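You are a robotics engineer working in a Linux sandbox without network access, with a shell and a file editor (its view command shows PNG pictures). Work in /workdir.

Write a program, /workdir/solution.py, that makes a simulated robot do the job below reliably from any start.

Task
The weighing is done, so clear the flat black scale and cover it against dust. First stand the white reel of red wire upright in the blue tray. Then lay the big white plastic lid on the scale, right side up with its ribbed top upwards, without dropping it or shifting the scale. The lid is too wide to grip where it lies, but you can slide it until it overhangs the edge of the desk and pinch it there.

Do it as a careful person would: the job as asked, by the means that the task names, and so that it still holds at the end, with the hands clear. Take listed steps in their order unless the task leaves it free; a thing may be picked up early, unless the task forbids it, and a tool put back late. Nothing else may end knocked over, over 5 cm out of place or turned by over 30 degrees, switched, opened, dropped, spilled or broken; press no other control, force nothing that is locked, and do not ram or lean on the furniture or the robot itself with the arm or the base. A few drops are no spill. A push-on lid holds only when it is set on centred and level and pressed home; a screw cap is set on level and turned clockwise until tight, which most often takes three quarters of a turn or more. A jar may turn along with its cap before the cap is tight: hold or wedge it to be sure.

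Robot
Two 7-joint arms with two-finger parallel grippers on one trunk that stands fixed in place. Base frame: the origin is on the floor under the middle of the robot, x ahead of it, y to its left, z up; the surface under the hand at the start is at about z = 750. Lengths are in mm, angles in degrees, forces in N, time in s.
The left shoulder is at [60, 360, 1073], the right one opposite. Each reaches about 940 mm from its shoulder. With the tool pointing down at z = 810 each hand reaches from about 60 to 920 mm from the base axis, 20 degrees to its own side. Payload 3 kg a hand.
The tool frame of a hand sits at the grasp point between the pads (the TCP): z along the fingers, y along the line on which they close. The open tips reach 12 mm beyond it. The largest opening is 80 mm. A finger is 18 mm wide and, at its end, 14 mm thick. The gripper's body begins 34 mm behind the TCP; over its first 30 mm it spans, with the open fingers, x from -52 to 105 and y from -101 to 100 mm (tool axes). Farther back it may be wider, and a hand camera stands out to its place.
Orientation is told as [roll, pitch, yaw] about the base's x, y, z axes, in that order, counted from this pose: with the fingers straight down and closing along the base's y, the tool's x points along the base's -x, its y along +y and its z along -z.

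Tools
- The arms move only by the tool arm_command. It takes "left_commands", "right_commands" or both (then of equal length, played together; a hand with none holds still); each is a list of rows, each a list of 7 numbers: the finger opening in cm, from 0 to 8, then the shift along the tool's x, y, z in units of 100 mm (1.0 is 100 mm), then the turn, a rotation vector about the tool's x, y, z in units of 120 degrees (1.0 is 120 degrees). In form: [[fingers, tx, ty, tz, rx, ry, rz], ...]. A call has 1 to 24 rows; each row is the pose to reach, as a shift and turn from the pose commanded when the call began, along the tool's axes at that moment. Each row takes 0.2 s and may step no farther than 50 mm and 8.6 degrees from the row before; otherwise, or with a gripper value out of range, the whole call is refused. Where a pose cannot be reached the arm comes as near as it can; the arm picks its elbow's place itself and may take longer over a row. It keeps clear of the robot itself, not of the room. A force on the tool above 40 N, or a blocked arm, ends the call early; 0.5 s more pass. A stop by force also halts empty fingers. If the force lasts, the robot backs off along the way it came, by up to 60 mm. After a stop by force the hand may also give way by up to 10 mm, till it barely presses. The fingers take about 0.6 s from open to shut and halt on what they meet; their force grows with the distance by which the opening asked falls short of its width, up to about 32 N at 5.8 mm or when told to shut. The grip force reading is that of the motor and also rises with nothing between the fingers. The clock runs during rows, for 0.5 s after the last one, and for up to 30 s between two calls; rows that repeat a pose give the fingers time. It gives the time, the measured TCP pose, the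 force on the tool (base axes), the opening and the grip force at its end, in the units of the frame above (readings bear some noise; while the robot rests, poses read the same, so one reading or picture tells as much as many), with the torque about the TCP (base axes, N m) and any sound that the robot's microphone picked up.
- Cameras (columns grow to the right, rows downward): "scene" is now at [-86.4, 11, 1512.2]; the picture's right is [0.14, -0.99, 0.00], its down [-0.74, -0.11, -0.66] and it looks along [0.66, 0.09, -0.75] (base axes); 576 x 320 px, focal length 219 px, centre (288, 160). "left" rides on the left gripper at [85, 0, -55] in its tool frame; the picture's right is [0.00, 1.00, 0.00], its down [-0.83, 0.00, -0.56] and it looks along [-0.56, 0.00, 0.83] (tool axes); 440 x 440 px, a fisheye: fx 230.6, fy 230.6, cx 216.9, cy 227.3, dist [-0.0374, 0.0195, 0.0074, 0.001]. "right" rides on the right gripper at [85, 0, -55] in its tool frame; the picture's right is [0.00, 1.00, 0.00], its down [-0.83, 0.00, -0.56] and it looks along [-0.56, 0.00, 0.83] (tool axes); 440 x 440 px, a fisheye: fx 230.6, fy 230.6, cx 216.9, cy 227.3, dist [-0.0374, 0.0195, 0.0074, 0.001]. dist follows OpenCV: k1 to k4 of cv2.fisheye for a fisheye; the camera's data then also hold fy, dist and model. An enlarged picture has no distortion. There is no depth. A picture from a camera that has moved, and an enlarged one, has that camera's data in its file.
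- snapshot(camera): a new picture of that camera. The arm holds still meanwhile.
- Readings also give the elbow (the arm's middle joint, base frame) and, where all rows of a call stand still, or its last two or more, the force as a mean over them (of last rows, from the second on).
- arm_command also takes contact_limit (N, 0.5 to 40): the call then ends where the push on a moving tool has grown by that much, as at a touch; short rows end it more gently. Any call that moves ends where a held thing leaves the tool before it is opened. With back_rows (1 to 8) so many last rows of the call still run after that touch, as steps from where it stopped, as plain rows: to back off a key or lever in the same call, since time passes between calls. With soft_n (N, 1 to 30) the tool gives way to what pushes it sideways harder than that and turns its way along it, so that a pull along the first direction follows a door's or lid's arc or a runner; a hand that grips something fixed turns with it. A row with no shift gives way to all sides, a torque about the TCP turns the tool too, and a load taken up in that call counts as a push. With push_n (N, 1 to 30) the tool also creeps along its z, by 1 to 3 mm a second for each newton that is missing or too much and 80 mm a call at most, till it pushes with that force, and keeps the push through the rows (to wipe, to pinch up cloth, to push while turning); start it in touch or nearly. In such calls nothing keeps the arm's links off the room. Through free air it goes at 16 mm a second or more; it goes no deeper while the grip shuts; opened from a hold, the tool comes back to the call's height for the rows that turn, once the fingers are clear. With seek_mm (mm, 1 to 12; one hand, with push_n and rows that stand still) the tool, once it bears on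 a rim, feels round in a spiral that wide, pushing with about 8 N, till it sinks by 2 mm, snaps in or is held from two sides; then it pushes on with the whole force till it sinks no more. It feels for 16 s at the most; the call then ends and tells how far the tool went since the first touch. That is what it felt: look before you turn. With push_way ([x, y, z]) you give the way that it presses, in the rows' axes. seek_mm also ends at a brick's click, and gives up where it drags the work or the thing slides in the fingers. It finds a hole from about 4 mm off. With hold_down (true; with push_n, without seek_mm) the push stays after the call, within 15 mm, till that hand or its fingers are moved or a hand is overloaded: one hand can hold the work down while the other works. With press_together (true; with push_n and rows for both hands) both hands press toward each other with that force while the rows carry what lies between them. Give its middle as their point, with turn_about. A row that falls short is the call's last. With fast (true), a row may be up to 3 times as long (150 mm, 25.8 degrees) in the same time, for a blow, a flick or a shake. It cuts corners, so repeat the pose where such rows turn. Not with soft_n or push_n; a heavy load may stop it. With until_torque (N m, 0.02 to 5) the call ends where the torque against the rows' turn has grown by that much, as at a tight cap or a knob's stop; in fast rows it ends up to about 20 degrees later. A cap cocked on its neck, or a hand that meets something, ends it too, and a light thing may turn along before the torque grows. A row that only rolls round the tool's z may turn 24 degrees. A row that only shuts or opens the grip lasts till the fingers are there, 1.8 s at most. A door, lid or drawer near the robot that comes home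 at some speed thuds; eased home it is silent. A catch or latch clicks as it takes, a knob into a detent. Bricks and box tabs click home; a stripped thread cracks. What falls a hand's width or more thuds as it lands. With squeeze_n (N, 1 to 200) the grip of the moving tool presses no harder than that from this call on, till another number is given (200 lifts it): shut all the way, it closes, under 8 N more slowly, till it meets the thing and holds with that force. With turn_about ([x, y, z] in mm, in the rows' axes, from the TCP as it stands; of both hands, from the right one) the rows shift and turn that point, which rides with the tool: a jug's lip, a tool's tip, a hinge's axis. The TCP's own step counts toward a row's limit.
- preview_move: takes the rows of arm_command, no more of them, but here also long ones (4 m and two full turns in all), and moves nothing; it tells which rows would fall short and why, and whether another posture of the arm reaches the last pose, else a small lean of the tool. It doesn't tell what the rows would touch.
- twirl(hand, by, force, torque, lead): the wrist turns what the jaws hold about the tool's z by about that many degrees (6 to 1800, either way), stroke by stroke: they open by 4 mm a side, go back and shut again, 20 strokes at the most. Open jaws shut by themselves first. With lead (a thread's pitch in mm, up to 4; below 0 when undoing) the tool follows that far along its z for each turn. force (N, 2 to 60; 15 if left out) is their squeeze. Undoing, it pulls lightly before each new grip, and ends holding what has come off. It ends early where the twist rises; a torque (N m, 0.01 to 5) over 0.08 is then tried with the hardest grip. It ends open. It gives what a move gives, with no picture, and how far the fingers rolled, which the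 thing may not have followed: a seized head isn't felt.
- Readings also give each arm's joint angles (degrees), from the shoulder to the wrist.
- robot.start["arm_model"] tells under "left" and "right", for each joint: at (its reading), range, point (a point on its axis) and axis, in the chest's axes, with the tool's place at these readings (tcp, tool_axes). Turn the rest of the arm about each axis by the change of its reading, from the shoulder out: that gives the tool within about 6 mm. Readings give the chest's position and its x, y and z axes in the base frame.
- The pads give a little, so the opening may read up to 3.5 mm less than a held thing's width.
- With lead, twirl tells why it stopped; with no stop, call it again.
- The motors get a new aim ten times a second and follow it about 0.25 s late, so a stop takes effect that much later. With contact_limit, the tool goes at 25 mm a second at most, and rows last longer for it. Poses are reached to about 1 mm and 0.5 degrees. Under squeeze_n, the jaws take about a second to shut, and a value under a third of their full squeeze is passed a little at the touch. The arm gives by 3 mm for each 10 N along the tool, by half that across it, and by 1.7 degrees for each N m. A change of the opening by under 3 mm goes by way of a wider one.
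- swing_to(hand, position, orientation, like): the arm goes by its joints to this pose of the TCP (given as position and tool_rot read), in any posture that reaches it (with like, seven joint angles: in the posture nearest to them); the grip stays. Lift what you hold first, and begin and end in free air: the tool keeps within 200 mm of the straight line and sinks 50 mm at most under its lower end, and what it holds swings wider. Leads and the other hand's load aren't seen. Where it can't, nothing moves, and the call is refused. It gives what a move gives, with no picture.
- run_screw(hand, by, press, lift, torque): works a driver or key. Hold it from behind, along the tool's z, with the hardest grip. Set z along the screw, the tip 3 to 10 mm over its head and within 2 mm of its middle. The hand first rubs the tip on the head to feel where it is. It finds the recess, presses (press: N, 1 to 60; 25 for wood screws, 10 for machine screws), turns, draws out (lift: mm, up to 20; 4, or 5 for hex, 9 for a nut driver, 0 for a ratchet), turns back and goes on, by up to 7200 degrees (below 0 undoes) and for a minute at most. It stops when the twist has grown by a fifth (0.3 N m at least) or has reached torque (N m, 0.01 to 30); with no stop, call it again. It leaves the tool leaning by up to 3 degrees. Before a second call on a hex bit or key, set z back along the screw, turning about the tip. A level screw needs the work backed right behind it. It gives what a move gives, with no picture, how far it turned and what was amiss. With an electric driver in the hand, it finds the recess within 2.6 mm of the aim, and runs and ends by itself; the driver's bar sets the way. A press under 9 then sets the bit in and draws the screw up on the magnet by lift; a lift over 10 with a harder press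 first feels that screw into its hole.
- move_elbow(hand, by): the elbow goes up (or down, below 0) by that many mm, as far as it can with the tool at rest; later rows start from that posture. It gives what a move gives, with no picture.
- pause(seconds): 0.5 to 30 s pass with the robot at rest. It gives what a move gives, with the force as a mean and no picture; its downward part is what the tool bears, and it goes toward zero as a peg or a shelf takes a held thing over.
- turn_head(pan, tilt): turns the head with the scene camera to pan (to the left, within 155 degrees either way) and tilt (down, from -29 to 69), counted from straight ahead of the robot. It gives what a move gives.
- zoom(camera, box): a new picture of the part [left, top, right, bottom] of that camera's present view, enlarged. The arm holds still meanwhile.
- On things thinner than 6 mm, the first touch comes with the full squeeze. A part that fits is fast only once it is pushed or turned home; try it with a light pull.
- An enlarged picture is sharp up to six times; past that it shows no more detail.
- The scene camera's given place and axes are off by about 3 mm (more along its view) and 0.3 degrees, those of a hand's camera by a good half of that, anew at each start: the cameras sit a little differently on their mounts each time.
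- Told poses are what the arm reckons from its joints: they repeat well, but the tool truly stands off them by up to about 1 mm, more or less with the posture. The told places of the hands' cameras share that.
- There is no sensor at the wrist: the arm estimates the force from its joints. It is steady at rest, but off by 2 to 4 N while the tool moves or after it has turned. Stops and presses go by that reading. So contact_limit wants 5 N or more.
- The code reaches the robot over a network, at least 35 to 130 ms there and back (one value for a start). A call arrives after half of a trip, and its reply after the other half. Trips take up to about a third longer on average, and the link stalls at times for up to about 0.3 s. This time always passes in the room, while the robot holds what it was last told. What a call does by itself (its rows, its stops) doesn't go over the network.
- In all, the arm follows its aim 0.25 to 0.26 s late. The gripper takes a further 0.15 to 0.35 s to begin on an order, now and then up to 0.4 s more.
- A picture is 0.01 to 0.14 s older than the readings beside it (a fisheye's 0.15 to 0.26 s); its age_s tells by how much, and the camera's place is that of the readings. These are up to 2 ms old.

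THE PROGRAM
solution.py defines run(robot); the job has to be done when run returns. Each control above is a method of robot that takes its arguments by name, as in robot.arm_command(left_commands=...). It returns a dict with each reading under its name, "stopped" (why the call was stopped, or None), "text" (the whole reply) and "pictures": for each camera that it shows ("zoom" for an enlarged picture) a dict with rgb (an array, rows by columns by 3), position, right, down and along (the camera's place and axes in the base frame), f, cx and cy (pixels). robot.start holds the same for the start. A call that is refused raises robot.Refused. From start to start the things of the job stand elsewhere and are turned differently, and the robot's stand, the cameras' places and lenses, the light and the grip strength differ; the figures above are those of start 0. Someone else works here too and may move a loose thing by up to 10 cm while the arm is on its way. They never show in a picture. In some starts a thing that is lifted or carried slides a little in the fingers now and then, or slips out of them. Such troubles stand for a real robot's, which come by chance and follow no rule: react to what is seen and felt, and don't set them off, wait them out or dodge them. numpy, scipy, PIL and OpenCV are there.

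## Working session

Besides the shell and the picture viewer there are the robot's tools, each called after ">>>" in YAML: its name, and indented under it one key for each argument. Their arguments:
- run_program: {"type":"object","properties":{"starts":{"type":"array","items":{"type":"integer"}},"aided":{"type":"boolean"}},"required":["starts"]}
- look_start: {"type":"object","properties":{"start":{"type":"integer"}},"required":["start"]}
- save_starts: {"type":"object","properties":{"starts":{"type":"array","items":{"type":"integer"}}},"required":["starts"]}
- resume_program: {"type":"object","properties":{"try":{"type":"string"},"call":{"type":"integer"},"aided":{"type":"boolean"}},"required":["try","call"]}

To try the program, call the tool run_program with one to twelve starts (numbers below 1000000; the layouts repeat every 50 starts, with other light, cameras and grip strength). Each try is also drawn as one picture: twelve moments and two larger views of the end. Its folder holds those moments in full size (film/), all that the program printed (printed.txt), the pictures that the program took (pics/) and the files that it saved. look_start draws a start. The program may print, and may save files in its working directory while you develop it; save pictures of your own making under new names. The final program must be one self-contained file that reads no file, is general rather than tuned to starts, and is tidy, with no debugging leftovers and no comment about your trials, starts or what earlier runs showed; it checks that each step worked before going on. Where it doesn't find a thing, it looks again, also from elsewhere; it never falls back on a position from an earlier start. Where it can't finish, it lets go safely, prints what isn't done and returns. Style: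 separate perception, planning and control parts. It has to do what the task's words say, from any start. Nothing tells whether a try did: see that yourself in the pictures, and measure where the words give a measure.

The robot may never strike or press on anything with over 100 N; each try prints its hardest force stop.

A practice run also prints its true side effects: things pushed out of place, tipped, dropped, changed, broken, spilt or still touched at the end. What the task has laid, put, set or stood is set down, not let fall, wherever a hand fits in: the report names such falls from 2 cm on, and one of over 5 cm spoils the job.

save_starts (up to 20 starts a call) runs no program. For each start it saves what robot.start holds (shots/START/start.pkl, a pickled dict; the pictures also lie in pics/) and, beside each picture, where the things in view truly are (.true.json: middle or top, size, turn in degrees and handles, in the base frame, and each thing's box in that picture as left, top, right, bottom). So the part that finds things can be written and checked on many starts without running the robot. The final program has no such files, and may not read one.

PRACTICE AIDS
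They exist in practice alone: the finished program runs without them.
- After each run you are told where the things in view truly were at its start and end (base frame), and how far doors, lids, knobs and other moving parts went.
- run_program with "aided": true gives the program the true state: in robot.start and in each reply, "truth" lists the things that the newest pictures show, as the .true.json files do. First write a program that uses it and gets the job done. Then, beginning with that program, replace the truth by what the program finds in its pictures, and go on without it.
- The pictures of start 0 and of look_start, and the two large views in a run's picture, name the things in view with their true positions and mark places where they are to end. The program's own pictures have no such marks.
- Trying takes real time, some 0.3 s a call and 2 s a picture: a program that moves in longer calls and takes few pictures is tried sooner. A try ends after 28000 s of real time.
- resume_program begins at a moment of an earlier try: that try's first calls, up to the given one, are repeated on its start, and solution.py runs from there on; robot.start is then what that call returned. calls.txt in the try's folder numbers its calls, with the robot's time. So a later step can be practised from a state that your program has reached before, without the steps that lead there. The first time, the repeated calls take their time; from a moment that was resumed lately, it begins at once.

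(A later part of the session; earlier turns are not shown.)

```bash
cd /workdir; cat src/c_planning.py src/d_control.py
```

```text
# =============================================================================
# Planning
# =============================================================================

SHOULDERS = {"left": np.array([60.0, 360.0, 1073.0]), "right": np.array([60.0, -360.0, 1073.0])}
FINGERS_DOWN = np.diag([-1.0, 1.0, -1.0])
DOWNWARD_REACH = 775.0  # from a shoulder, level, with the fingers down at the desk
TIP = 12.0              # from the TCP to the finger tips
FINGER_HALF_WIDTH = 9.0

TRAY_FLOOR = 2.0
REEL_GRIP_HEIGHT = 36.0    # of the TCP above the reel's foot
REEL_CARRY_Z = DESK_Z + 46  # of the reel's foot
REEL_LEAN = 35.0           # puts the hand camera straight above the reel

OVERHANG = 41.0       # of the lid beyond the desk's edge, for the pinch
PINCH_DEPTH = 21.0    # of the TCP behind the lid's edge: the skirt hooks behind the pad
PINCH_HEIGHT = 20.0   # of the TCP above the lid's foot
PINCH_PITCH = 11.0    # the flattest that the hand can lie at the height of the desk
HOOK_PITCH = 35.0     # steep enough for the lower finger to pass the lid's edge
LID_CARRY_Z = DESK_Z + 32  # of the lid's lowest point, well above the tare button
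RELEASE_SETBACK = 15.0     # of the TCP from the desk's edge, so that the lower finger can sink
TARE_RELIEF = 30.0    # the lid lies this far off the button's end, or its weight would press it


def down_hand(point, yaw=0.0):
    return Pose(np.array(point, float), about_z(yaw) @ FINGERS_DOWN)


def vantage(point):
    """A hand pose from which its camera looks down on point and all round it."""
    return down_hand([np.clip(point[0] + 20, 430, 720), point[1], DESK_Z + 330])


def parked(hand):
    return down_hand([450, 1.5 * SHOULDERS[hand][1], DESK_Z + 350])


def leaning_hand(point, standoff=0.0):
    """The right hand, leaning away from its shoulder, standoff short of point."""
    out, lean = heading(bearing(point - SHOULDERS["right"])), np.radians(REEL_LEAN)
    z = np.sin(lean) * out - np.cos(lean) * UP
    x = np.cos(lean) * out + np.sin(lean) * UP
    return Pose(point - standoff * z, np.column_stack([x, np.cross(z, x), z]))


def pinching_hand(point, yaw, pitch):
    """The right hand pointing along yaw and pitch below level, one finger above the other."""
    z = np.cos(np.radians(pitch)) * heading(yaw) - np.sin(np.radians(pitch)) * UP
    x = heading(yaw + 90)
    return Pose(np.array(point, float), np.column_stack([x, np.cross(z, x), z]))


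def joints_like(posture, point):
    """Rough joint angles of the right arm that tell its three postures apart."""
    out = bearing(point - SHOULDERS["right"])
    return {"down": [out, 10, 0, 120, 0, 50, out],
            "leaning": [out, 30, 0, 110, 0, 70, -180],
            "pinching": [76, 15, 0, 143, -100, 70, -112]}[posture]


def stands_in(reel, tray):
    inside = TRAY.distance(tray, reel.position) < -(REEL.corner - 4)
    return inside and reel.position[2] < DESK_Z + TRAY_FLOOR + 10


def reel_route(start, end, lid):
    """The corner of a way from start to end that keeps the reel from passing over the lid."""
    aside = heading(bearing(end - start) + 90)
    aside *= np.sign(aside @ (start - lid.position))
    for bulge in (0, 30, 60, 90):
        corner = (start + end) / 2 + bulge * aside
        way = np.vstack([np.linspace(start, corner, 10), np.linspace(corner, end, 10)])
        if LID.distance(lid, way).min() > REEL.corner + 10:
            break
    return corner


def squared(lid, edge):
    """The same lid, with its own x along the side that is to face the robot."""
    turn = edge.yaw + 90 - lid.yaw
    return Pose(lid.position, lid.rotation @ about_z(turn - wrap(turn, 180)))


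def skew(lid, other):
    return wrap(other.yaw - lid.yaw, 180)


def gap(lid, shape, pose):
    """The level distance between the lid and another thing; below 0 where they overlap."""
    return float(LID.distance(lid, shape.rim(pose)).min())


def near_side(lid, edge):
    """The middle of the foot of the lid's side that faces the robot."""
    return squared(lid, edge).to_base([0, LID.width / 2, 0])


def overhang(lid, edge):
    return -float(edge.to_local(near_side(lid, edge))[0])


def can_pinch(lid, edge, margin):
    return (abs(overhang(lid, edge) - OVERHANG) < margin
            and abs(wrap(lid.yaw - edge.yaw - 90, 180)) < margin / 2)


def pinch_spot(scale, edge):
    """Where the lid is slid to: beside the scale, with a long side beyond the desk's edge."""
    aside = SCALE.extent(scale, edge.rotation[:, 1]) + 25 + LID.length / 2
    middle = edge.to_base([LID.width / 2 - OVERHANG, edge.to_local(scale.position)[1] - aside, 0])
    return Pose.level(*middle, edge.yaw + 90)


def cover_spot(scale):
    """Where the lid is to end."""
    return Pose.level(*scale.to_base([-TARE_RELIEF, 0, 0])[:2], DESK_Z, scale.yaw)


def covers(lid, scale):
    return LID.distance(lid, SCALE.rim(scale)).max() < -4 and lid.tilt < 2.5


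def press_points(lid, yaw):
    """Two points of the lid's top on a line square to yaw, well in from the desk's edge."""
    for spacing in (135, 125, 115):
        for inward in (70, 50, 30, 10):
            middle = lid.position + inward * heading(0)
            points = {"left": middle + spacing * heading(yaw + 90),
                      "right": middle - spacing * heading(yaw + 90)}
            if LID.distance(lid, list(points.values())).max() < -24:
                return points
    return points


def lid_track(lid, end, scale, tray):
    """Small steps of the lid from where it lies to end, bent away from the scale and the tray."""
    count = int(max(level_distance(lid.position, end.position) / 7, abs(skew(lid, end)) / 2, 1)) + 1
    obstacles = ((SCALE, scale, heading(-90)), (TRAY, tray, heading(180)))
    track = []
    for share in np.arange(1, count + 1) / count:
        pose = lid.towards(end, share)
        for shape, place, away in obstacles:
            room = min(15, gap(lid, shape, place), gap(end, shape, place)) - 1
            while gap(pose, shape, place) < room:
                pose = pose.shifted(away)
        track.append(pose)
    return track


def plan_stroke(lid, spot, scale, tray):
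    """One slide of the lid towards spot: the poses that each pressing hand goes through.

    Two hands shift the lid and turn it, by 50 degrees at most. One hand only shifts it.
    """
    lid = Pose.level(*lid.position[:2], DESK_Z, lid.yaw)
    turn = skew(lid, spot)
    roomy = spot.position + [30, -30, 0]
    end = spot.position if abs(turn) <= 50 else roomy
    turn = turn if abs(turn) <= 50 else turn / 2
    points = press_points(lid, -turn / 2)
    hands = {hand: down_hand(point, -turn / 2) for hand, point in points.items()}
    if level_distance(points["left"], SHOULDERS["left"]) > DOWNWARD_REACH:
        hands, end, turn = {"right": down_hand(lid.position + [50, 30, 0])}, roomy, 0.0
    track = lid_track(lid, Pose.level(*end, lid.yaw + turn), scale, tray)
    return {hand: [start] + [start.carried(lid, pose) for pose in track]
            for hand, start in hands.items()}


def resting(lid):
    """The lid at the height at which its lowest point is on the desk."""
    return lid.shifted(UP * (DESK_Z - LID.rim(lid)[:, 2].min()))


def plan_pinch(lid, edge, goal):
    """The point and the yaw of the pinch.

    The fingers point at the lid's middle, from far enough to the right that the wrist
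    will clear the left arm's foot at the goal.
    """
    lid = squared(resting(lid), edge)
    slant = np.arcsin(np.clip((goal.position[1] - 185) / 350, 0, 0.3))
    inward = LID.width / 2 - PINCH_DEPTH
    point = lid.to_base([-inward * np.tan(slant), inward, PINCH_HEIGHT])
    return point, lid.yaw - 90 + np.degrees(slant)


def hook_pose(point, yaw, lid, edge):
    """The open hand, steep, with its lower finger just outside the lid's edge near point."""
    lid = squared(lid, edge)
    along = lid.to_local(point)[0]
    outside = lid.to_base([along, LID.width / 2 - 2, 0])
    return pinching_hand([*outside[:2], point[2]], yaw, HOOK_PITCH)


def plan_release(hand, lid, goal, edge):
    """The point and the yaw at which the hand lets the held lid down.

    That is as near the goal as the hand gets with its lower finger clear of the desk.
    """
    yaw = bearing(hand.rotation[:, 2]) + skew(lid, goal)
    point = hand.carried(squared(lid, edge), squared(goal, edge)).position
    too_far = max(edge.to_local(point)[0] + RELEASE_SETBACK, 0)
    return point - too_far * edge.rotation[:, 0], yaw


def plan_lowering(point, yaw, lead):
    """Hand poses that set the lid's far side down, lead beyond its place, and then its near side."""
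    steps = ((1.0, 65, 4), (0.7, 50, 7), (0.3, 37, 9), (0.0, 30, PINCH_PITCH))
    return [pinching_hand([*(point + share * lead * heading(0))[:2], DESK_Z + z], yaw, pitch)
            for share, z, pitch in steps]


def plan_nudge(lid, goal, edge):
    """From where to where the open fingers push the lid's near side, so that it ends at goal."""
    frame = Pose.level(*near_side(goal, edge), squared(goal, edge).yaw - 90)
    behind, aside, _ = frame.to_local(near_side(lid, edge))
    correction = np.clip(aside, 0.25 * behind, -0.25 * behind)
    height = TIP + 6
    start = frame.to_base([behind - FINGER_HALF_WIDTH - 16, aside, height])
    end = frame.to_base([-FINGER_HALF_WIDTH - 2, aside - correction, height])
    return down_hand(start, frame.yaw), down_hand(end, frame.yaw)


# =============================================================================
# Control
# =============================================================================

OPEN, SHUT = 80.0, 0.0
ROWS_PER_CALL = 24


class Setback(Exception):
    """A step did not work out; it may on another attempt."""


class Arms:
    """Moves both hands by poses in the base frame, and takes pictures."""

    def __init__(self, robot):
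        self.robot = robot
        self.reading = robot.start
        self.aim = {hand: self.pose(hand) for hand in SHOULDERS}
        self.opening = {hand: OPEN for hand in SHOULDERS}
        self.posture = "down"  # of the right arm

    def pose(self, hand):
        turn = Rotation.from_euler("xyz", self.reading[hand + "_tool_rot"], degrees=True)
        return Pose(np.array(self.reading[hand + "_position"], float),
                    turn.as_matrix() @ FINGERS_DOWN)

    def width(self, hand):
        return self.reading[hand + "_width"]

    def look(self, camera):
        picture = self.robot.snapshot(camera=camera)["pictures"][camera]
        return View(picture, self.width(camera) if camera in SHOULDERS else None)

    def _row(self, hand, pose):
        aim = self.aim[hand]
        row = [self.opening[hand] / 10, *aim.to_local(pose.position) / 100, *aim.turn_to(pose) / 120]
        return [float(value) for value in row]

    def _send(self, rows, ends, **options):
        """Runs one call. Gives why it stopped early, or None."""
        try:
            self.reading = self.robot.arm_command(
                **{hand + "_commands": rows[hand] for hand in rows}, **options)
        except self.robot.Refused as refusal:
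            raise Setback(f"a move was refused: {refusal}") from refusal
        short = "out of reach" in self.reading["text"]
        stopped = self.reading["stopped"]
        self.aim.update({hand: self.pose(hand) for hand in ends} if short or stopped else ends)
        if short:
            raise Setback("a hand fell short of its pose")
        return stopped

    def _run(self, paths, **options):
        for first in range(0, len(next(iter(paths.values()))), ROWS_PER_CALL):
            part = {hand: path[first:first + ROWS_PER_CALL] for hand, path in paths.items()}
            rows = {hand: [self._row(hand, pose) for pose in path] for hand, path in part.items()}
            stopped = self._send(rows, {hand: path[-1] for hand, path in part.items()}, **options)
            if stopped:
                return stopped
        return None

    def _straight(self, goals, step, turn):
        count = max(max(np.linalg.norm(goal.position - self.aim[hand].position) / step,
                        np.linalg.norm(self.aim[hand].turn_to(goal)) / turn, 1)
                    for hand, goal in goals.items())
        shares = np.arange(1, np.ceil(count) + 1) / np.ceil(count)
        return {hand: [self.aim[hand].towards(goal, share) for share in shares]
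                for hand, goal in goals.items()}

    def follow(self, paths, settle=0, **options):
        """Takes the hands through their poses together, a row for each."""
        stopped = self._run({hand: path + path[-1:] * settle for hand, path in paths.items()},
                            **options)
        if stopped:
            raise Setback(stopped)

    def move(self, step=35, turn=6, settle=1, **goals):
        """Takes the named hands straight to their poses."""
        self.follow(self._straight(goals, step, turn), settle)

    def feel(self, hand, goal, force, step=2):
        """Moves slowly towards goal. Tells whether the hand met something on the way."""
        return bool(self._run(self._straight({hand: goal}, step, 2), contact_limit=force))

    def grip(self, hand, opening, settle=2, **options):
        self.opening[hand] = opening
        self.follow({hand: [self.aim[hand]]}, settle, **options)

    def ease_open(self, hand, opening):
        """Opens slowly, so that what rests on a finger sinks with it."""
        start, aim = self.width(hand), self.aim[hand]
        rows = []
        for width in np.arange(start + 4, opening + 4, 4)[:ROWS_PER_CALL // 2]:
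            self.opening[hand] = min(width, OPEN)
            rows += [self._row(hand, aim)] * 2
        if rows:
            self._send({hand: rows}, {hand: aim})

    def reach(self, posture, pose):
        """Takes the right hand to a pose in free air, in the named posture of its arm."""
        if posture == self.posture:
            self.move(right=pose)
            return
        angles = Rotation.from_matrix(pose.rotation @ FINGERS_DOWN).as_euler("xyz", degrees=True)
        try:
            self.reading = self.robot.swing_to(
                hand="right", position=pose.position.tolist(), orientation=angles.tolist(),
                like=joints_like(posture, pose.position))
        except self.robot.Refused as refusal:
            raise Setback(f"a swing was refused: {refusal}") from refusal
        self.aim["right"] = self.pose("right")
        if self.reading["stopped"]:
            raise Setback(self.reading["stopped"])
        self.posture = posture

    def rise(self, z):
        """Takes each hand that is lower than z straight up to it."""
        goals = {hand: aim.at_height(z) for hand, aim in self.aim.items() if aim.position[2] < z - 1}
        if goals:
            self.move(step=25, settle=0, **goals)
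```

```bash
cd /workdir; cat src/e_job.py src/z_dev.py dev/build.sh
```

```text
# =============================================================================
# The job
# =============================================================================

CLEAR_Z = DESK_Z + 150  # a TCP at this height passes over everything that is handled
REEL_WIDTHS = (55, 72)  # what the fingers read with the reel between them
LID_WIDTHS = (3, 28)
ATTEMPTS = 5


class Job:
    def __init__(self, robot):
        self.robot = robot
        self.arms = Arms(robot)
        self.scale = self.tray = self.lid = self.reel = self.edge = None
        self.held = None  # the shape that the right hand's fingers are round

    # ----- Looking -----------------------------------------------------------

    def survey(self):
        """Finds the scale, the tray and the lid anywhere on the desk."""
        found = {}
        middle = Pose.level(650, 0, DESK_Z)

        def search(view):
            for shape in (SCALE, LID, TRAY):
                pose = found.get(shape) or locate(view, shape, middle, 480)
                if pose:
                    found[shape] = pose

        self.arms.rise(CLEAR_Z)
        for x, left, right in ((500, 220, -200), (660, 300, -80), (560, 60, -340)):
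            self.arms.move(left=vantage([x, left]), right=vantage([x, right]))
            search(self.arms.look("right"))
            search(self.arms.look("left"))
            if len(found) == 3:
                break
        else:
            self.arms.move(left=parked("left"), right=parked("right"))
            self.robot.turn_head(pan=0, tilt=50)
            search(self.arms.look("scene"))
        for shape in (SCALE, LID, TRAY):
            if shape not in found:
                raise Setback(f"the {shape.name} was not found")
        self.scale, self.lid, self.tray = (found[shape].at_height(DESK_Z)
                                           for shape in (SCALE, LID, TRAY))

    def views_over(self, hand, point):
        """Pictures from above point and, if more are asked for, from round about."""
        for shift in ((0, 0, 0), (-50, 50, 20), (50, -50, 20), (0, 110, 20)):
            self.arms.move(**{hand: vantage(point).shifted(shift)})
            yield self.arms.look(hand)

    def find_lid(self, hand, guess=None):
        guess = guess or self.lid
        for view in self.views_over(hand, guess.position):
            lid = locate(view, LID, guess, 250)
            if lid:
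                self.lid = lid
                return lid
        raise Setback("the lid was not found")

    def measure_scale(self):
        """Measures the bare scale and the desk's edge before it."""
        for view in self.views_over("left", self.scale.position):
            scale = locate(view.without(LID, self.lid), SCALE, self.scale, 200)
            edge = scale and locate_desk_edge(view, scale)
            if edge:
                self.scale, self.edge = facing_display(view, scale).at_height(DESK_Z), edge
                return
        raise Setback("the scale and the desk's edge were not found")

    def find_reel(self, guess):
        """Looks for the reel round a guessed pose, with the right hand leaning over it."""
        for standoff, shift in ((130, (0, 0, 0)), (220, (0, 0, 0)), (200, (-60, -70, 0))):
            grip = guess.position + REEL_GRIP_HEIGHT * UP + shift
            self.arms.reach("leaning", leaning_hand(grip, standoff))
            view = self.arms.look("right")
            for z in (guess.position[2], DESK_Z, DESK_Z + SCALE.height):
                reel = locate(view, REEL, guess.at_height(z), standoff + 40)
                if reel:
                    self.reel = reel
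                    return reel
        raise Setback("the reel was not found standing")

    # ----- The reel ----------------------------------------------------------

    def stand_reel_in_tray(self):
        self.arms.move(left=parked("left"))
        reel = self.find_reel(self.reel or self.scale.shifted(SCALE.height * UP))
        if not stands_in(reel, self.tray):
            self.pick_reel()
            self.carry_reel()
            self.set_reel_down()
            self.check_reel()

    def pick_reel(self):
        """Closes in on the reel, looking again at each stage, and grips it."""
        arms = self.arms
        arms.grip("right", OPEN, settle=0)
        for _ in range(ATTEMPTS):
            aimed = self.reel
            grip = aimed.position + REEL_GRIP_HEIGHT * UP
            arms.move(right=leaning_hand(grip, 55))
            self.reel = locate(arms.look("right"), REEL, aimed, 130) or self.find_reel(aimed)
            if level_distance(self.reel.position, aimed.position) > 8:
                continue
            aimed = self.reel
            grip = aimed.position + REEL_GRIP_HEIGHT * UP
            if not arms.feel("right", leaning_hand(grip), force=12, step=5):
                seen = locate(arms.look("right"), REEL, aimed, 40, least_seen=0.3)
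                if seen and level_distance(seen.position, aimed.position) < 6:
                    break
            arms.move(right=leaning_hand(grip, 55), step=15)
        else:
            raise Setback("the fingers did not get round the reel")
        self.held = REEL
        arms.grip("right", SHUT, squeeze_n=200)
        self.check_hold(REEL_WIDTHS)

    def check_hold(self, widths):
        if not widths[0] < self.arms.width("right") < widths[1]:
            self.arms.grip("right", SHUT)
        if not widths[0] < self.arms.width("right") < widths[1]:
            raise Setback(f"the {self.held.name} is not in the fingers")

    def move_reel(self, position, step):
        """Takes the held reel's foot to position, then looks at how it hangs."""
        arms = self.arms
        before = arms.aim["right"]
        grip = before.position + position - self.reel.position
        try:
            arms.move(right=leaning_hand(grip), step=step)
        finally:
            self.reel = self.reel.carried(before, arms.aim["right"])
        self.check_hold(REEL_WIDTHS)
        view = arms.look("right")
        self.reel = locate(view, REEL, self.reel, 30, least_seen=0.3) or self.reel
        return view

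    def carry_reel(self):
        """Carries the reel low until it hangs over the middle of the tray."""
        self.move_reel(self.reel.at_height(REEL_CARRY_Z).position, step=10)
        start, end = (pose.at_height(REEL_CARRY_Z).position for pose in (self.reel, self.tray))
        self.move_reel(reel_route(start, end, self.lid), step=25)
        for _ in range(ATTEMPTS):
            view = self.move_reel(self.tray.at_height(REEL_CARRY_Z).position, step=25)
            tray = locate(view.without(REEL, self.reel), TRAY, self.tray, 150, least_seen=0.3)
            self.tray = (tray or self.find_tray()).at_height(DESK_Z)
            if tray and level_distance(self.reel.position, tray.position) < 6:
                return
        raise Setback("the reel did not get over the tray")

    def find_tray(self):
        """Draws the held reel back from where the tray was, and looks for the tray."""
        for back in ((-110, 0, 0), (-130, 90, 0)):
            view = self.move_reel(self.tray.at_height(REEL_CARRY_Z).position + back, step=25)
            tray = locate(view.without(REEL, self.reel), TRAY, self.tray, 200, least_seen=0.3)
            if tray:
                return tray
        raise Setback("the tray was not found")

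    def set_reel_down(self):
        """Lowers the reel until it stands, lets go and draws back."""
        arms = self.arms
        before = arms.aim["right"]
        for _ in range(2):
            lowest = arms.aim["right"].at_height(DESK_Z + REEL_GRIP_HEIGHT - 6)
            holding = arms.width("right") > REEL_WIDTHS[0]
            if not holding or arms.feel("right", lowest, force=5):
                break
        self.reel = self.reel.carried(before, arms.aim["right"])
        arms.grip("right", OPEN)
        self.held = None
        arms.move(right=leaning_hand(arms.aim["right"].position, 110), step=20)

    def check_reel(self):
        reel = self.find_reel(self.reel.at_height(DESK_Z))
        tray = locate(self.arms.look("right").without(REEL, reel), TRAY, self.tray, 150, 0.4)
        self.tray = (tray or self.tray).at_height(DESK_Z)
        if not stands_in(reel, self.tray):
            raise Setback("the reel does not stand in the tray")

    # ----- The lid -----------------------------------------------------------

    def cover_scale(self):
        arms = self.arms
        self.point_right_hand_down()
        lid = self.find_lid("right")
        if self.edge is None or gap(lid, SCALE, self.scale) > 0:
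            self.measure_scale()
        if not covers(lid, self.scale):
            self.slide_lid_out()
            self.pinch_lid()
            self.carry_lid()
            self.lay_lid_down()
        self.centre_lid()
        arms.rise(CLEAR_Z)

    def point_right_hand_down(self):
        arms = self.arms
        arms.move(left=parked("left"))
        if arms.posture != "down":
            x, y, _ = arms.aim["right"].position
            over = np.array([np.clip(x, 400, 650), np.clip(y, -200, 100), CLEAR_Z + 50])
            arms.move(right=Pose(over, arms.aim["right"].rotation) if arms.posture == "leaning"
                      else pinching_hand([350, 60, CLEAR_Z], 0, 25))
            arms.reach("down", down_hand(over))

    def slide_lid_out(self):
        """Slides the lid until a long side overhangs the desk's edge beside the scale."""
        spot = pinch_spot(self.scale, self.edge)
        for _ in range(2 * ATTEMPTS):
            if gap(self.lid, SCALE, self.scale) < -10:
                if can_pinch(self.lid, self.edge, 22):
                    return
                raise Setback("the lid lies on part of the scale and cannot be pinched there")
            if (can_pinch(self.lid, self.edge, 6)
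                    and -12 < self.lid.position[1] - spot.position[1] < 30):
                return
            self.stroke(plan_stroke(self.lid, spot, self.scale, self.tray))
            self.find_lid("right")
        raise Setback("the lid did not slide to the desk's edge")

    def stroke(self, paths):
        """Presses shut fingers on the lid and takes it along the paths."""
        arms = self.arms
        top = DESK_Z + LID.height + TIP
        for hand in paths:
            arms.opening[hand] = SHUT
        arms.move(**{hand: path[0].at_height(CLEAR_Z) for hand, path in paths.items()})
        arms.move(**{hand: path[0].at_height(top + 28) for hand, path in paths.items()}, step=25)
        touched = all(arms.feel(hand, path[0].at_height(top - 12), force=5)
                      for hand, path in paths.items())
        if touched and self.lid_lies_as_thought(paths):
            pressed = {hand: [pose.at_height(arms.pose(hand).position[2] - 3.2) for pose in path]
                       for hand, path in paths.items()}
            arms.move(**{hand: path[0] for hand, path in pressed.items()})
            before = arms.aim["right"]
            try:
                arms.follow(pressed, settle=2)
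            finally:
                self.lid = self.lid.carried(before, arms.aim["right"])
        arms.rise(CLEAR_Z)
        arms.opening.update(left=OPEN, right=OPEN)
        arms.move(left=vantage(self.scale.position))

    def lid_lies_as_thought(self, hands):
        """Checks, from the hands that touch it, that nobody has moved the lid meanwhile."""
        if len(hands) < 2:
            return True
        guess = Pose.level(*self.lid.position[:2], DESK_Z, self.lid.yaw)
        fit = fit_outline([self.arms.look(hand) for hand in hands], LID, guess, LEVEL)
        return fit.support > 0.5 and level_distance(fit.pose.position, guess.position) < 20

    def pinch_lid(self):
        """Hooks the lower finger under the lid's overhanging side and grips."""
        arms = self.arms
        arms.move(left=parked("left"))
        arms.opening["right"] = OPEN
        arms.move(right=down_hand([450, -100, CLEAR_Z + 50]))
        arms.reach("pinching", pinching_hand([340, 40, CLEAR_Z], 0, 15))
        point, yaw = plan_pinch(self.find_lid("left"), self.edge, cover_spot(self.scale))
        arms.move(right=hook_pose(point, yaw, self.lid, self.edge).shifted(70 * UP))
        lid = self.find_lid("left")
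        if not can_pinch(lid, self.edge, 22 if gap(lid, SCALE, self.scale) < 0 else 12):
            raise Setback("the lid no longer overhangs as the pinch needs")
        point, yaw = plan_pinch(lid, self.edge, cover_spot(self.scale))
        hook = hook_pose(point, yaw, lid, self.edge)
        arms.move(right=hook.shifted(70 * UP), settle=0)
        if arms.feel("right", hook, force=12, step=5):
            raise Setback("the finger met something beside the lid")
        self.held = LID
        arms.move(right=pinching_hand(point, yaw, PINCH_PITCH), step=5, turn=4)
        arms.grip("right", SHUT, settle=1, squeeze_n=7)
        arms.grip("right", SHUT, squeeze_n=200)
        self.check_hold(LID_WIDTHS)

    def move_lid(self, *poses, step, turn=2):
        """Moves the hand that holds the lid."""
        arms = self.arms
        before = arms.aim["right"]
        try:
            for pose in poses:
                arms.move(right=pose, step=step, turn=turn)
        finally:
            after = arms.aim["right"]
            turned = about_z(bearing(after.rotation[:, 2]) - bearing(before.rotation[:, 2]))
            self.lid = self.lid.turned(turned, before.position).shifted(after.position - before.position)
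        self.check_hold(LID_WIDTHS)

    def carry_lid(self):
        """Lifts the lid just clear of the scale and carries it there, along the desk's edge."""
        arms = self.arms
        hand = arms.aim["right"]
        yaw = bearing(hand.rotation[:, 2])
        self.move_lid(pinching_hand(hand.at_height(DESK_Z + 64).position, yaw, 5),
                      pinching_hand(hand.at_height(DESK_Z + 81).position, yaw, 1), step=8)
        goal = cover_spot(self.scale)
        for _ in range(2 * ATTEMPTS):
            lid, hand = self.find_lid("left"), arms.aim["right"]
            if lid.tilt > 12:
                raise Setback("the lid hangs too steeply in the fingers")
            sag = LID_CARRY_Z - LID.rim(lid)[:, 2].min()
            if sag > 6:
                self.move_lid(hand.shifted(sag * UP), step=8)
                continue
            point, yaw = plan_release(hand, lid, goal, self.edge)
            way = (point - hand.position) * [1, 1, 0]
            if np.linalg.norm(way) < 4 and abs(skew(lid, goal)) < 1.5:
                return
            self.move_lid(pinching_hand(hand.position + way, yaw, 1), step=18)
        raise Setback("the lid did not get over the scale")

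    def lay_lid_down(self, lead=10):
        """Sets the lid's far side on the desk, lets the near side sink, and unhooks."""
        arms = self.arms
        hand = arms.aim["right"]
        yaw = bearing(hand.rotation[:, 2])
        poses = [pose for pose in plan_lowering(hand.position, yaw, lead)
                 if pose.position[2] < hand.position[2]]
        if LID_WIDTHS[0] < arms.width("right") < LID_WIDTHS[1]:
            self.move_lid(*poses, step=4, turn=1)
            arms.ease_open("right", 48)
        arms.grip("right", OPEN)
        hand = arms.aim["right"]
        lid = self.find_lid("left", Pose.level(*self.lid.position[:2], DESK_Z, self.lid.yaw))
        point = hand.at_height(min(hand.position[2], DESK_Z + PINCH_HEIGHT + 4)).position
        hook = hook_pose(point, yaw, lid, self.edge)
        arms.move(right=hook, step=5, turn=4)
        self.held = None
        arms.move(right=hook.at_height(DESK_Z + 110), step=15)

    def centre_lid(self):
        """Pushes the laid lid in from the desk's edge until it is round the scale."""
        arms = self.arms
        goal = cover_spot(self.scale)
        self.point_right_hand_down()
        for _ in range(3):
            lid = self.find_lid("right")
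            if self.edge.to_local(goal.position)[0] - self.edge.to_local(lid.position)[0] < 12:
                break
            start, end = plan_nudge(lid, goal, self.edge)
            arms.move(right=start.at_height(CLEAR_Z))
            arms.move(right=start.shifted(35 * UP), step=25)
            if not arms.feel("right", start, force=12, step=5):
                arms.feel("right", end, force=12, step=4)
                arms.move(right=arms.aim["right"].towards(start, 0.25), step=5, settle=0)
            self.lid = goal
            arms.rise(CLEAR_Z)
        if not covers(self.lid, self.scale):
            raise Setback("the lid does not cover the scale")

    # ----- The whole ---------------------------------------------------------

    def let_go(self):
        """Sets down what is held and takes both hands up."""
        for _ in range(2):
            try:
                if self.held is REEL:
                    self.set_reel_down()
                elif self.held is LID:
                    self.lay_lid_down(lead=0)
                self.arms.rise(CLEAR_Z)
                self.arms.opening.update(left=OPEN, right=OPEN)
                return True
            except Setback as setback:
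                print(f"While letting go: {setback}.")
        return False

    def attempt(self, step):
        """Does a step, beginning it afresh after a setback. Tells whether it got done."""
        for _ in range(ATTEMPTS):
            try:
                step()
                return True
            except Setback as setback:
                print(f"Setback: {setback}.")
                if not self.let_go():
                    break
        return False


def run(robot):
    job = Job(robot)
    steps = (("find the scale, the tray and the lid", job.survey),
             ("stand the reel in the tray", job.stand_reel_in_tray),
             ("lay the lid on the scale", job.cover_scale))
    for done, (_, step) in enumerate(steps):
        if not job.attempt(step):
            print("Not done: " + "; ".join(words for words, _ in steps[done:]) + ".")
            return
    print("Done: the reel stands in the tray and the lid covers the scale.")


# ---- development only
_run = run
_LOG = []
_TRUTH = {}
def _log(*a): _LOG.append(' '.join(str(x) for x in a))
class _Proxy:
    def __init__(s, r): s._r = r; s.start = r.start; s.Refused = r.Refused; s.n = 0
    def __getattr__(s, name):
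        f = getattr(s._r, name)
        def g(**kw):
            import inspect
            who = [fr.function for fr in inspect.stack()[1:9] if fr.function not in ('_send','_run','follow','g','attempt','<genexpr>')][:3]
            try: rep = f(**kw)
            except s.Refused as e:
                _log('REFUSED', name, who, e); print('REFUSED', name, who, str(e)[:150]); raise
            s.n += 1
            for t in rep.get('truth') or []:
                if 'centre' in t: _TRUTH[t['name']] = t
            if 'left_position' in rep and name != 'snapshot':
                hs = [h for h in ('left','right') if h+'_commands' in kw or kw.get('hand')==h]
                extra = [l for l in rep['text'].split('\n') if 'reach' in l or 'heard' in l]
                line = '%d t%.0f %s ' % (s.n, rep['time'], '<'.join(who)) + ' | '.join('%s %s w%.1f g%.0f F%s q%s' % (h[0], rep[h+'_position'], rep[h+'_width'], rep[h+'_gripper_force'], rep[h+'_wrist_force'], [int(v) for v in rep[h+'_joint angles']]) for h in hs)
                line += ' %s %s' % (rep['stopped'] or '', ' '.join(extra))
                _log(line)
                if extra or (rep['stopped'] and ('contact_limit' not in kw or '40 N' in rep['stopped'] or 'left' in rep['stopped'].replace('left hand',''))): print('!', s.n, '<'.join(who), (rep['stopped'] or '')[:110], ' '.join(extra)[:160])
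            else: _log(s.n, name, kw.get('camera',''), '<'.join(who))
            return rep
        return g
_NAMES = {'lid':'box lid','scale':'parts scale','tray':'blue board tray','reel':'red wire reel'}
_locate = locate
def locate(view, shape, guess, radius, least_seen=0.6):
    p = _locate(view, shape, guess, radius, least_seen); T = _TRUTH.get(_NAMES[shape.name])
    f = p and fit_outline([view], shape, p)
    _log('    ', shape.name, p and (p.position.round(1).tolist(), round(p.yaw,1), 'tilt %.1f seen %.2f sup %.2f spr %.2f' % (p.tilt, f.seen, f.support, f.spread)), T and ('TRUE', T['centre'], T['yaw'], T['tilt'], T['foot_top_z']) or '')
    return p
_edge = locate_desk_edge
def locate_desk_edge(view, scale):
    e = _edge(view, scale); _log('     edge', e and (e.position.round(1).tolist(), round(e.yaw,2))); return e
_fit = fit_outline
def fit_outline(views, shape, pose, slack=None):
    f = _fit(views, shape, pose, slack)
    if len(views) > 1: _log('     touchfit', (f.pose.position-pose.position).round(1), 'seen %.2f sup %.2f spr %.2f' % (f.seen, f.support, f.spread))
    return f
def run(robot):
    try: _run(_Proxy(robot))
    finally: open('log.txt','w').write('\n'.join(_LOG)+'\n')
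#!/bin/sh
cd /workdir
cat src/a_head.py src/b_perception.py src/c_planning.py src/d_control.py src/e_job.py > solution.py
[ "$1" = final ] || cat src/z_dev.py >> solution.py
python -c "import ast;ast.parse(open('solution.py').read())"
```

```bash
cd /workdir; ls runs/021_start19 runs/021_start19/pics runs/021_start19/film; cat runs/021_start19/printed.txt | head -40; sed -n 120,200p runs/021_start19/log.txt | cut -c1-260; cat dev/mont.py
```

```text
runs/021_start19:
calls.txt
film
film.png
log.txt
pics
printed.txt
solution.py

runs/021_start19/film:
00_0s.png
01_17s.png
02_28s.png
03_45s.png
04_63s.png
05_77s.png
06_94s.png
07_108s.png
08_132s.png
09_161s.png
10_181s.png
11_210s.png

runs/021_start19/pics:
000_left.json
000_left.png
000_right.json
000_right.png
000_scene.json
000_scene.png
002_right.json
002_right.png
003_left.json
003_left.png
008_right.json
008_right.png
011_right.json
011_right.png
014_right.json
014_right.png
023_right.json
023_right.png
027_right.json
027_right.png
029_right.json
029_right.png
039_right.json
039_right.png
042_right.json
042_right.png
045_right.json
045_right.png
055_right.json
055_right.png
058_right.json
058_right.png
061_right.json
061_right.png
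064_right.json
064_right.png
067_right.json
067_right.png
069_right.json
069_right.png
075_right.json
075_right.png
076_right.json
076_right.png
083_right.json
083_right.png
086_left.json
086_left.png
093_left.json
093_left.png
094_right.json
094_right.png
103_right.json
103_right.png
109_left.json
109_left.png
113_left.json
113_left.png
123_left.json
123_left.png
127_left.json
127_left.png
136_left.json
136_left.png
145_right.json
145_right.png
154_right.json
154_right.png
Setback: the reel is not in the fingers.
Setback: the reel is not in the fingers.
Setback: the reel is not in the fingers.
Done: the reel stands in the tray and the lid covers the scale.
92 t140 move<pinch_lid<cover_scale r [306.8, -67.3, 842.3] w80.0 g0 F[1.1, 1.7, 1.5] q[63, 4, -1, 160, -115, 47, -105]  
93 t144 feel<pinch_lid<cover_scale r [306.5, -66.6, 771.9] w80.0 g0 F[-1.7, -0.2, -1.8] q[66, 20, -2, 155, -121, 51, -93]  
94 t146 move<pinch_lid<cover_scale r [326.6, -66.8, 771.9] w80.0 g0 F[-0.4, -1.8, 0.2] q[74, 34, -1, 152, -115, 80, -84]  
95 t152 grip<pinch_lid<cover_scale r [326.8, -67.2, 771.5] w14.5 g7 F[-0.1, -0.5, -1.1] q[74, 34, -1, 152, -115, 81, -83]  
96 t153 grip<pinch_lid<cover_scale r [326.6, -67.3, 771.8] w14.1 g24 F[0.4, -0.3, 0.8] q[75, 34, -1, 152, -115, 81, -83]  
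97 t155 move<move_lid<carry_lid r [326.1, -67.4, 813.7] w8.5 g26 F[-2.4, -2.8, -0.4] q[76, 28, -1, 155, -113, 85, -85]  
98 t156 move<move_lid<carry_lid r [326.4, -67.1, 830.5] w8.3 g26 F[-1.2, -1.8, -2.5] q[77, 28, 0, 156, -111, 89, -85]  
99 t157 move<views_over<find_lid l [475.6, -48.1, 1079.8] w80.0 g0 F[-0.6, -0.7, -0.3] q[17, 6, 27, 110, -3, 64, 46]  
100 snapshot left look<views_over<find_lid
     lid ([452.8, -42.4, 797.6], 91.7, 'tilt 5.7 seen 1.00 sup 0.98 spr 0.36') ('TRUE', [454.0, -41.0, 810.0], -88.0, 5, [783.0, 838.0])
101 t162 move<move_lid<carry_lid r [333.5, 217.8, 830.9] w8.3 g26 F[-1.1, -2.3, -2.6] q[78, 46, 3, 108, -105, 84, -114]  
102 t164 move<views_over<find_lid l [481.2, 239.1, 1079.3] w80.0 g0 F[-0.1, -0.5, 1.0] q[5, -19, 9, 137, 3, 61, 12]  
103 snapshot left look<views_over<find_lid
     lid ([460.8, 239.3, 798.9], 90.1, 'tilt 5.2 seen 1.00 sup 0.98 spr 0.35') ('TRUE', [462.0, 240.0, 811.0], -90.0, 5, [785.0, 838.0])
104 t166 move<move_lid<lay_lid_down r [343.9, 218.2, 814.3] w8.3 g26 F[0.3, -1.6, -2.8] q[77, 48, 3, 107, -105, 81, -114]  
105 t168 move<move_lid<lay_lid_down r [341.6, 218.2, 801.1] w8.9 g26 F[1.9, -1.4, 1.5] q[76, 49, 3, 106, -104, 80, -114]  
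106 t169 move<move_lid<lay_lid_down r [337.0, 218.4, 788.1] w10.1 g26 F[-1.2, -2.7, 1.5] q[76, 50, 4, 105, -104, 79, -114]  
107 t171 move<move_lid<lay_lid_down r [333.2, 217.9, 780.3] w11.0 g26 F[-1.9, -1.4, 0.0] q[75, 50, 4, 105, -103, 77, -114]  
108 t176 ease_open<lay_lid_down<cover_scale r [333.9, 218.5, 779.7] w50.5 g0 F[-0.6, -1.4, -0.5] q[75, 49, 5, 106, -103, 75, -115]  
109 t177 grip<lay_lid_down<cover_scale r [333.9, 218.5, 779.7] w80.0 g0 F[0.0, -1.4, -0.5] q[75, 49, 5, 106, -103, 75, -115]  
110 t178 move<views_over<find_lid l [481.1, 239.3, 1079.4] w80.0 g0 F[0.6, -0.2, 0.7] q[5, -19, 9, 137, 3, 61, 12]  
111 snapshot left look<views_over<find_lid
     lid ([456.5, 239.4, 751.8], 90.3, 'tilt 0.2 seen 1.00 sup 0.98 spr 0.37') ('TRUE', [457.0, 241.0, 764.0], -89.0, 1, [751.0, 778.0])
112 t181 move<lay_lid_down<cover_scale r [307.9, 218.2, 774.3] w80.0 g0 F[-0.7, -1.7, -1.5] q[65, 43, 11, 109, -93, 56, -125]  
113 t183 move<lay_lid_down<cover_scale r [308.8, 217.7, 860.0] w80.0 g0 F[-0.8, -2.5, -1.9] q[63, 31, 13, 114, -88, 55, -133]  
114 t185 move<point_right_hand_down<centre_lid l [449.9, 540.4, 1100.0] w80.0 g0 F[0.3, 0.1, 0.2] q[-9, -22, -14, 137, -6, 65, -20]  
115 t187 move<point_right_hand_down<centre_lid r [350.4, 60.5, 899.4] w80.0 g0 F[0.4, -3.2, -2.2] q[60, 13, 9, 139, -96, 60, -120]  
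116 t192 reach<point_right_hand_down<centre_lid r [399.7, 99.8, 950.1] w80.0 g0 F[0.0, -2.2, -3.2] q[51, 12, 2, 121, 0, 46, 54]  
117 t194 move<views_over<find_lid r [476.3, 239.8, 1080.0] w80.0 g0 F[-0.1, -3.0, -4.3] q[55, 35, 0, 66, 0, 78, 55]  
118 snapshot right look<views_over<find_lid
     lid ([460.4, 239.4, 753.1], 90.4, 'tilt 0.6 seen 1.00 sup 1.00 spr 0.37') ('TRUE', [457.0, 241.0, 764.0], -89.0, 1, [751.0, 778.0])
119 t197 move<centre_lid<cover_scale r [286.0, 238.2, 899.6] w80.0 g0 F[-0.7, -4.3, -2.0] q[65, 27, 4, 106, -2, 45, 71]  
120 t198 move<centre_lid<cover_scale r [285.6, 238.5, 802.9] w80.0 g0 F[-1.7, -2.4, -0.4] q[65, 37, 3, 106, -3, 36, 71]  
121 t200 feel<centre_lid<cover_scale r [285.9, 237.8, 767.9] w80.0 g0 F[1.7, 0.9, -2.4] q[66, 42, 3, 104, -3, 33, 71]  
122 t204 feel<centre_lid<cover_scale r [346.3, 237.9, 767.9] w80.0 g0 F[-0.6, 0.6, -0.5] q[61, 45, 3, 98, -3, 36, 66]  
123 t205 move<centre_lid<cover_scale r [331.6, 238.7, 768.1] w80.0 g0 F[0.5, -0.8, -2.1] q[62, 44, 3, 100, -3, 35, 67]  
124 t207 move<rise<centre_lid r [331.6, 238.3, 900.2] w80.0 g0 F[-1.1, 0.9, 0.1] q[61, 30, 4, 102, -2, 47, 67]  
125 t210 move<views_over<find_lid r [527.6, 238.4, 1080.1] w80.0 g0 F[0.3, -0.3, -0.3] q[51, 45, 1, 49, -1, 85, 52]  
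126 snapshot right look<views_over<find_lid
     lid ([510.0, 236.7, 753.4], 89.8, 'tilt 0.6 seen 1.00 sup 1.00 spr 0.36') ('TRUE', [505.0, 239.0, 764.0], -90.0, 1, [751.0, 778.0])
import sys,cv2,numpy as np,glob
fs=sys.argv[1:]; H=400
ims=[cv2.imread(f) for f in fs]
ims=[cv2.resize(i,(int(i.shape[1]*H/i.shape[0]),H),interpolation=cv2.INTER_CUBIC) for i in ims]
for i,f in zip(ims,fs): cv2.putText(i,f.split('/')[-1],(3,14),0,0.5,(0,255,255),1)
rows=[[]]
for i in ims:
    if sum(x.shape[1] for x in rows[-1])+i.shape[1]>1750: rows.append([])
    rows[-1].append(i)
rows=[np.hstack(r) for r in rows]; W=max(r.shape[1] for r in rows)
cv2.imwrite('/workdir/dev/m.png',np.vstack([np.pad(r,((0,0),(0,W-r.shape[1]),(0,0))) for r in rows]))
```

```bash
cd /workdir/runs/021_start19; python ../../dev/mont.py pics/011_right.png pics/014_right.png pics/029_right.png pics/061_right.png pics/064_right.png film/01_17s.png film/04_63s.png; grep -n "^1[0-4] " calls.txt | cut -c1-250
```

```text
10:10 17.4 s arm_command
11:11 17.5 s snapshot
12:12 19.9 s arm_command
13:13 21.1 s arm_command
14:14 22.6 s arm_command
```

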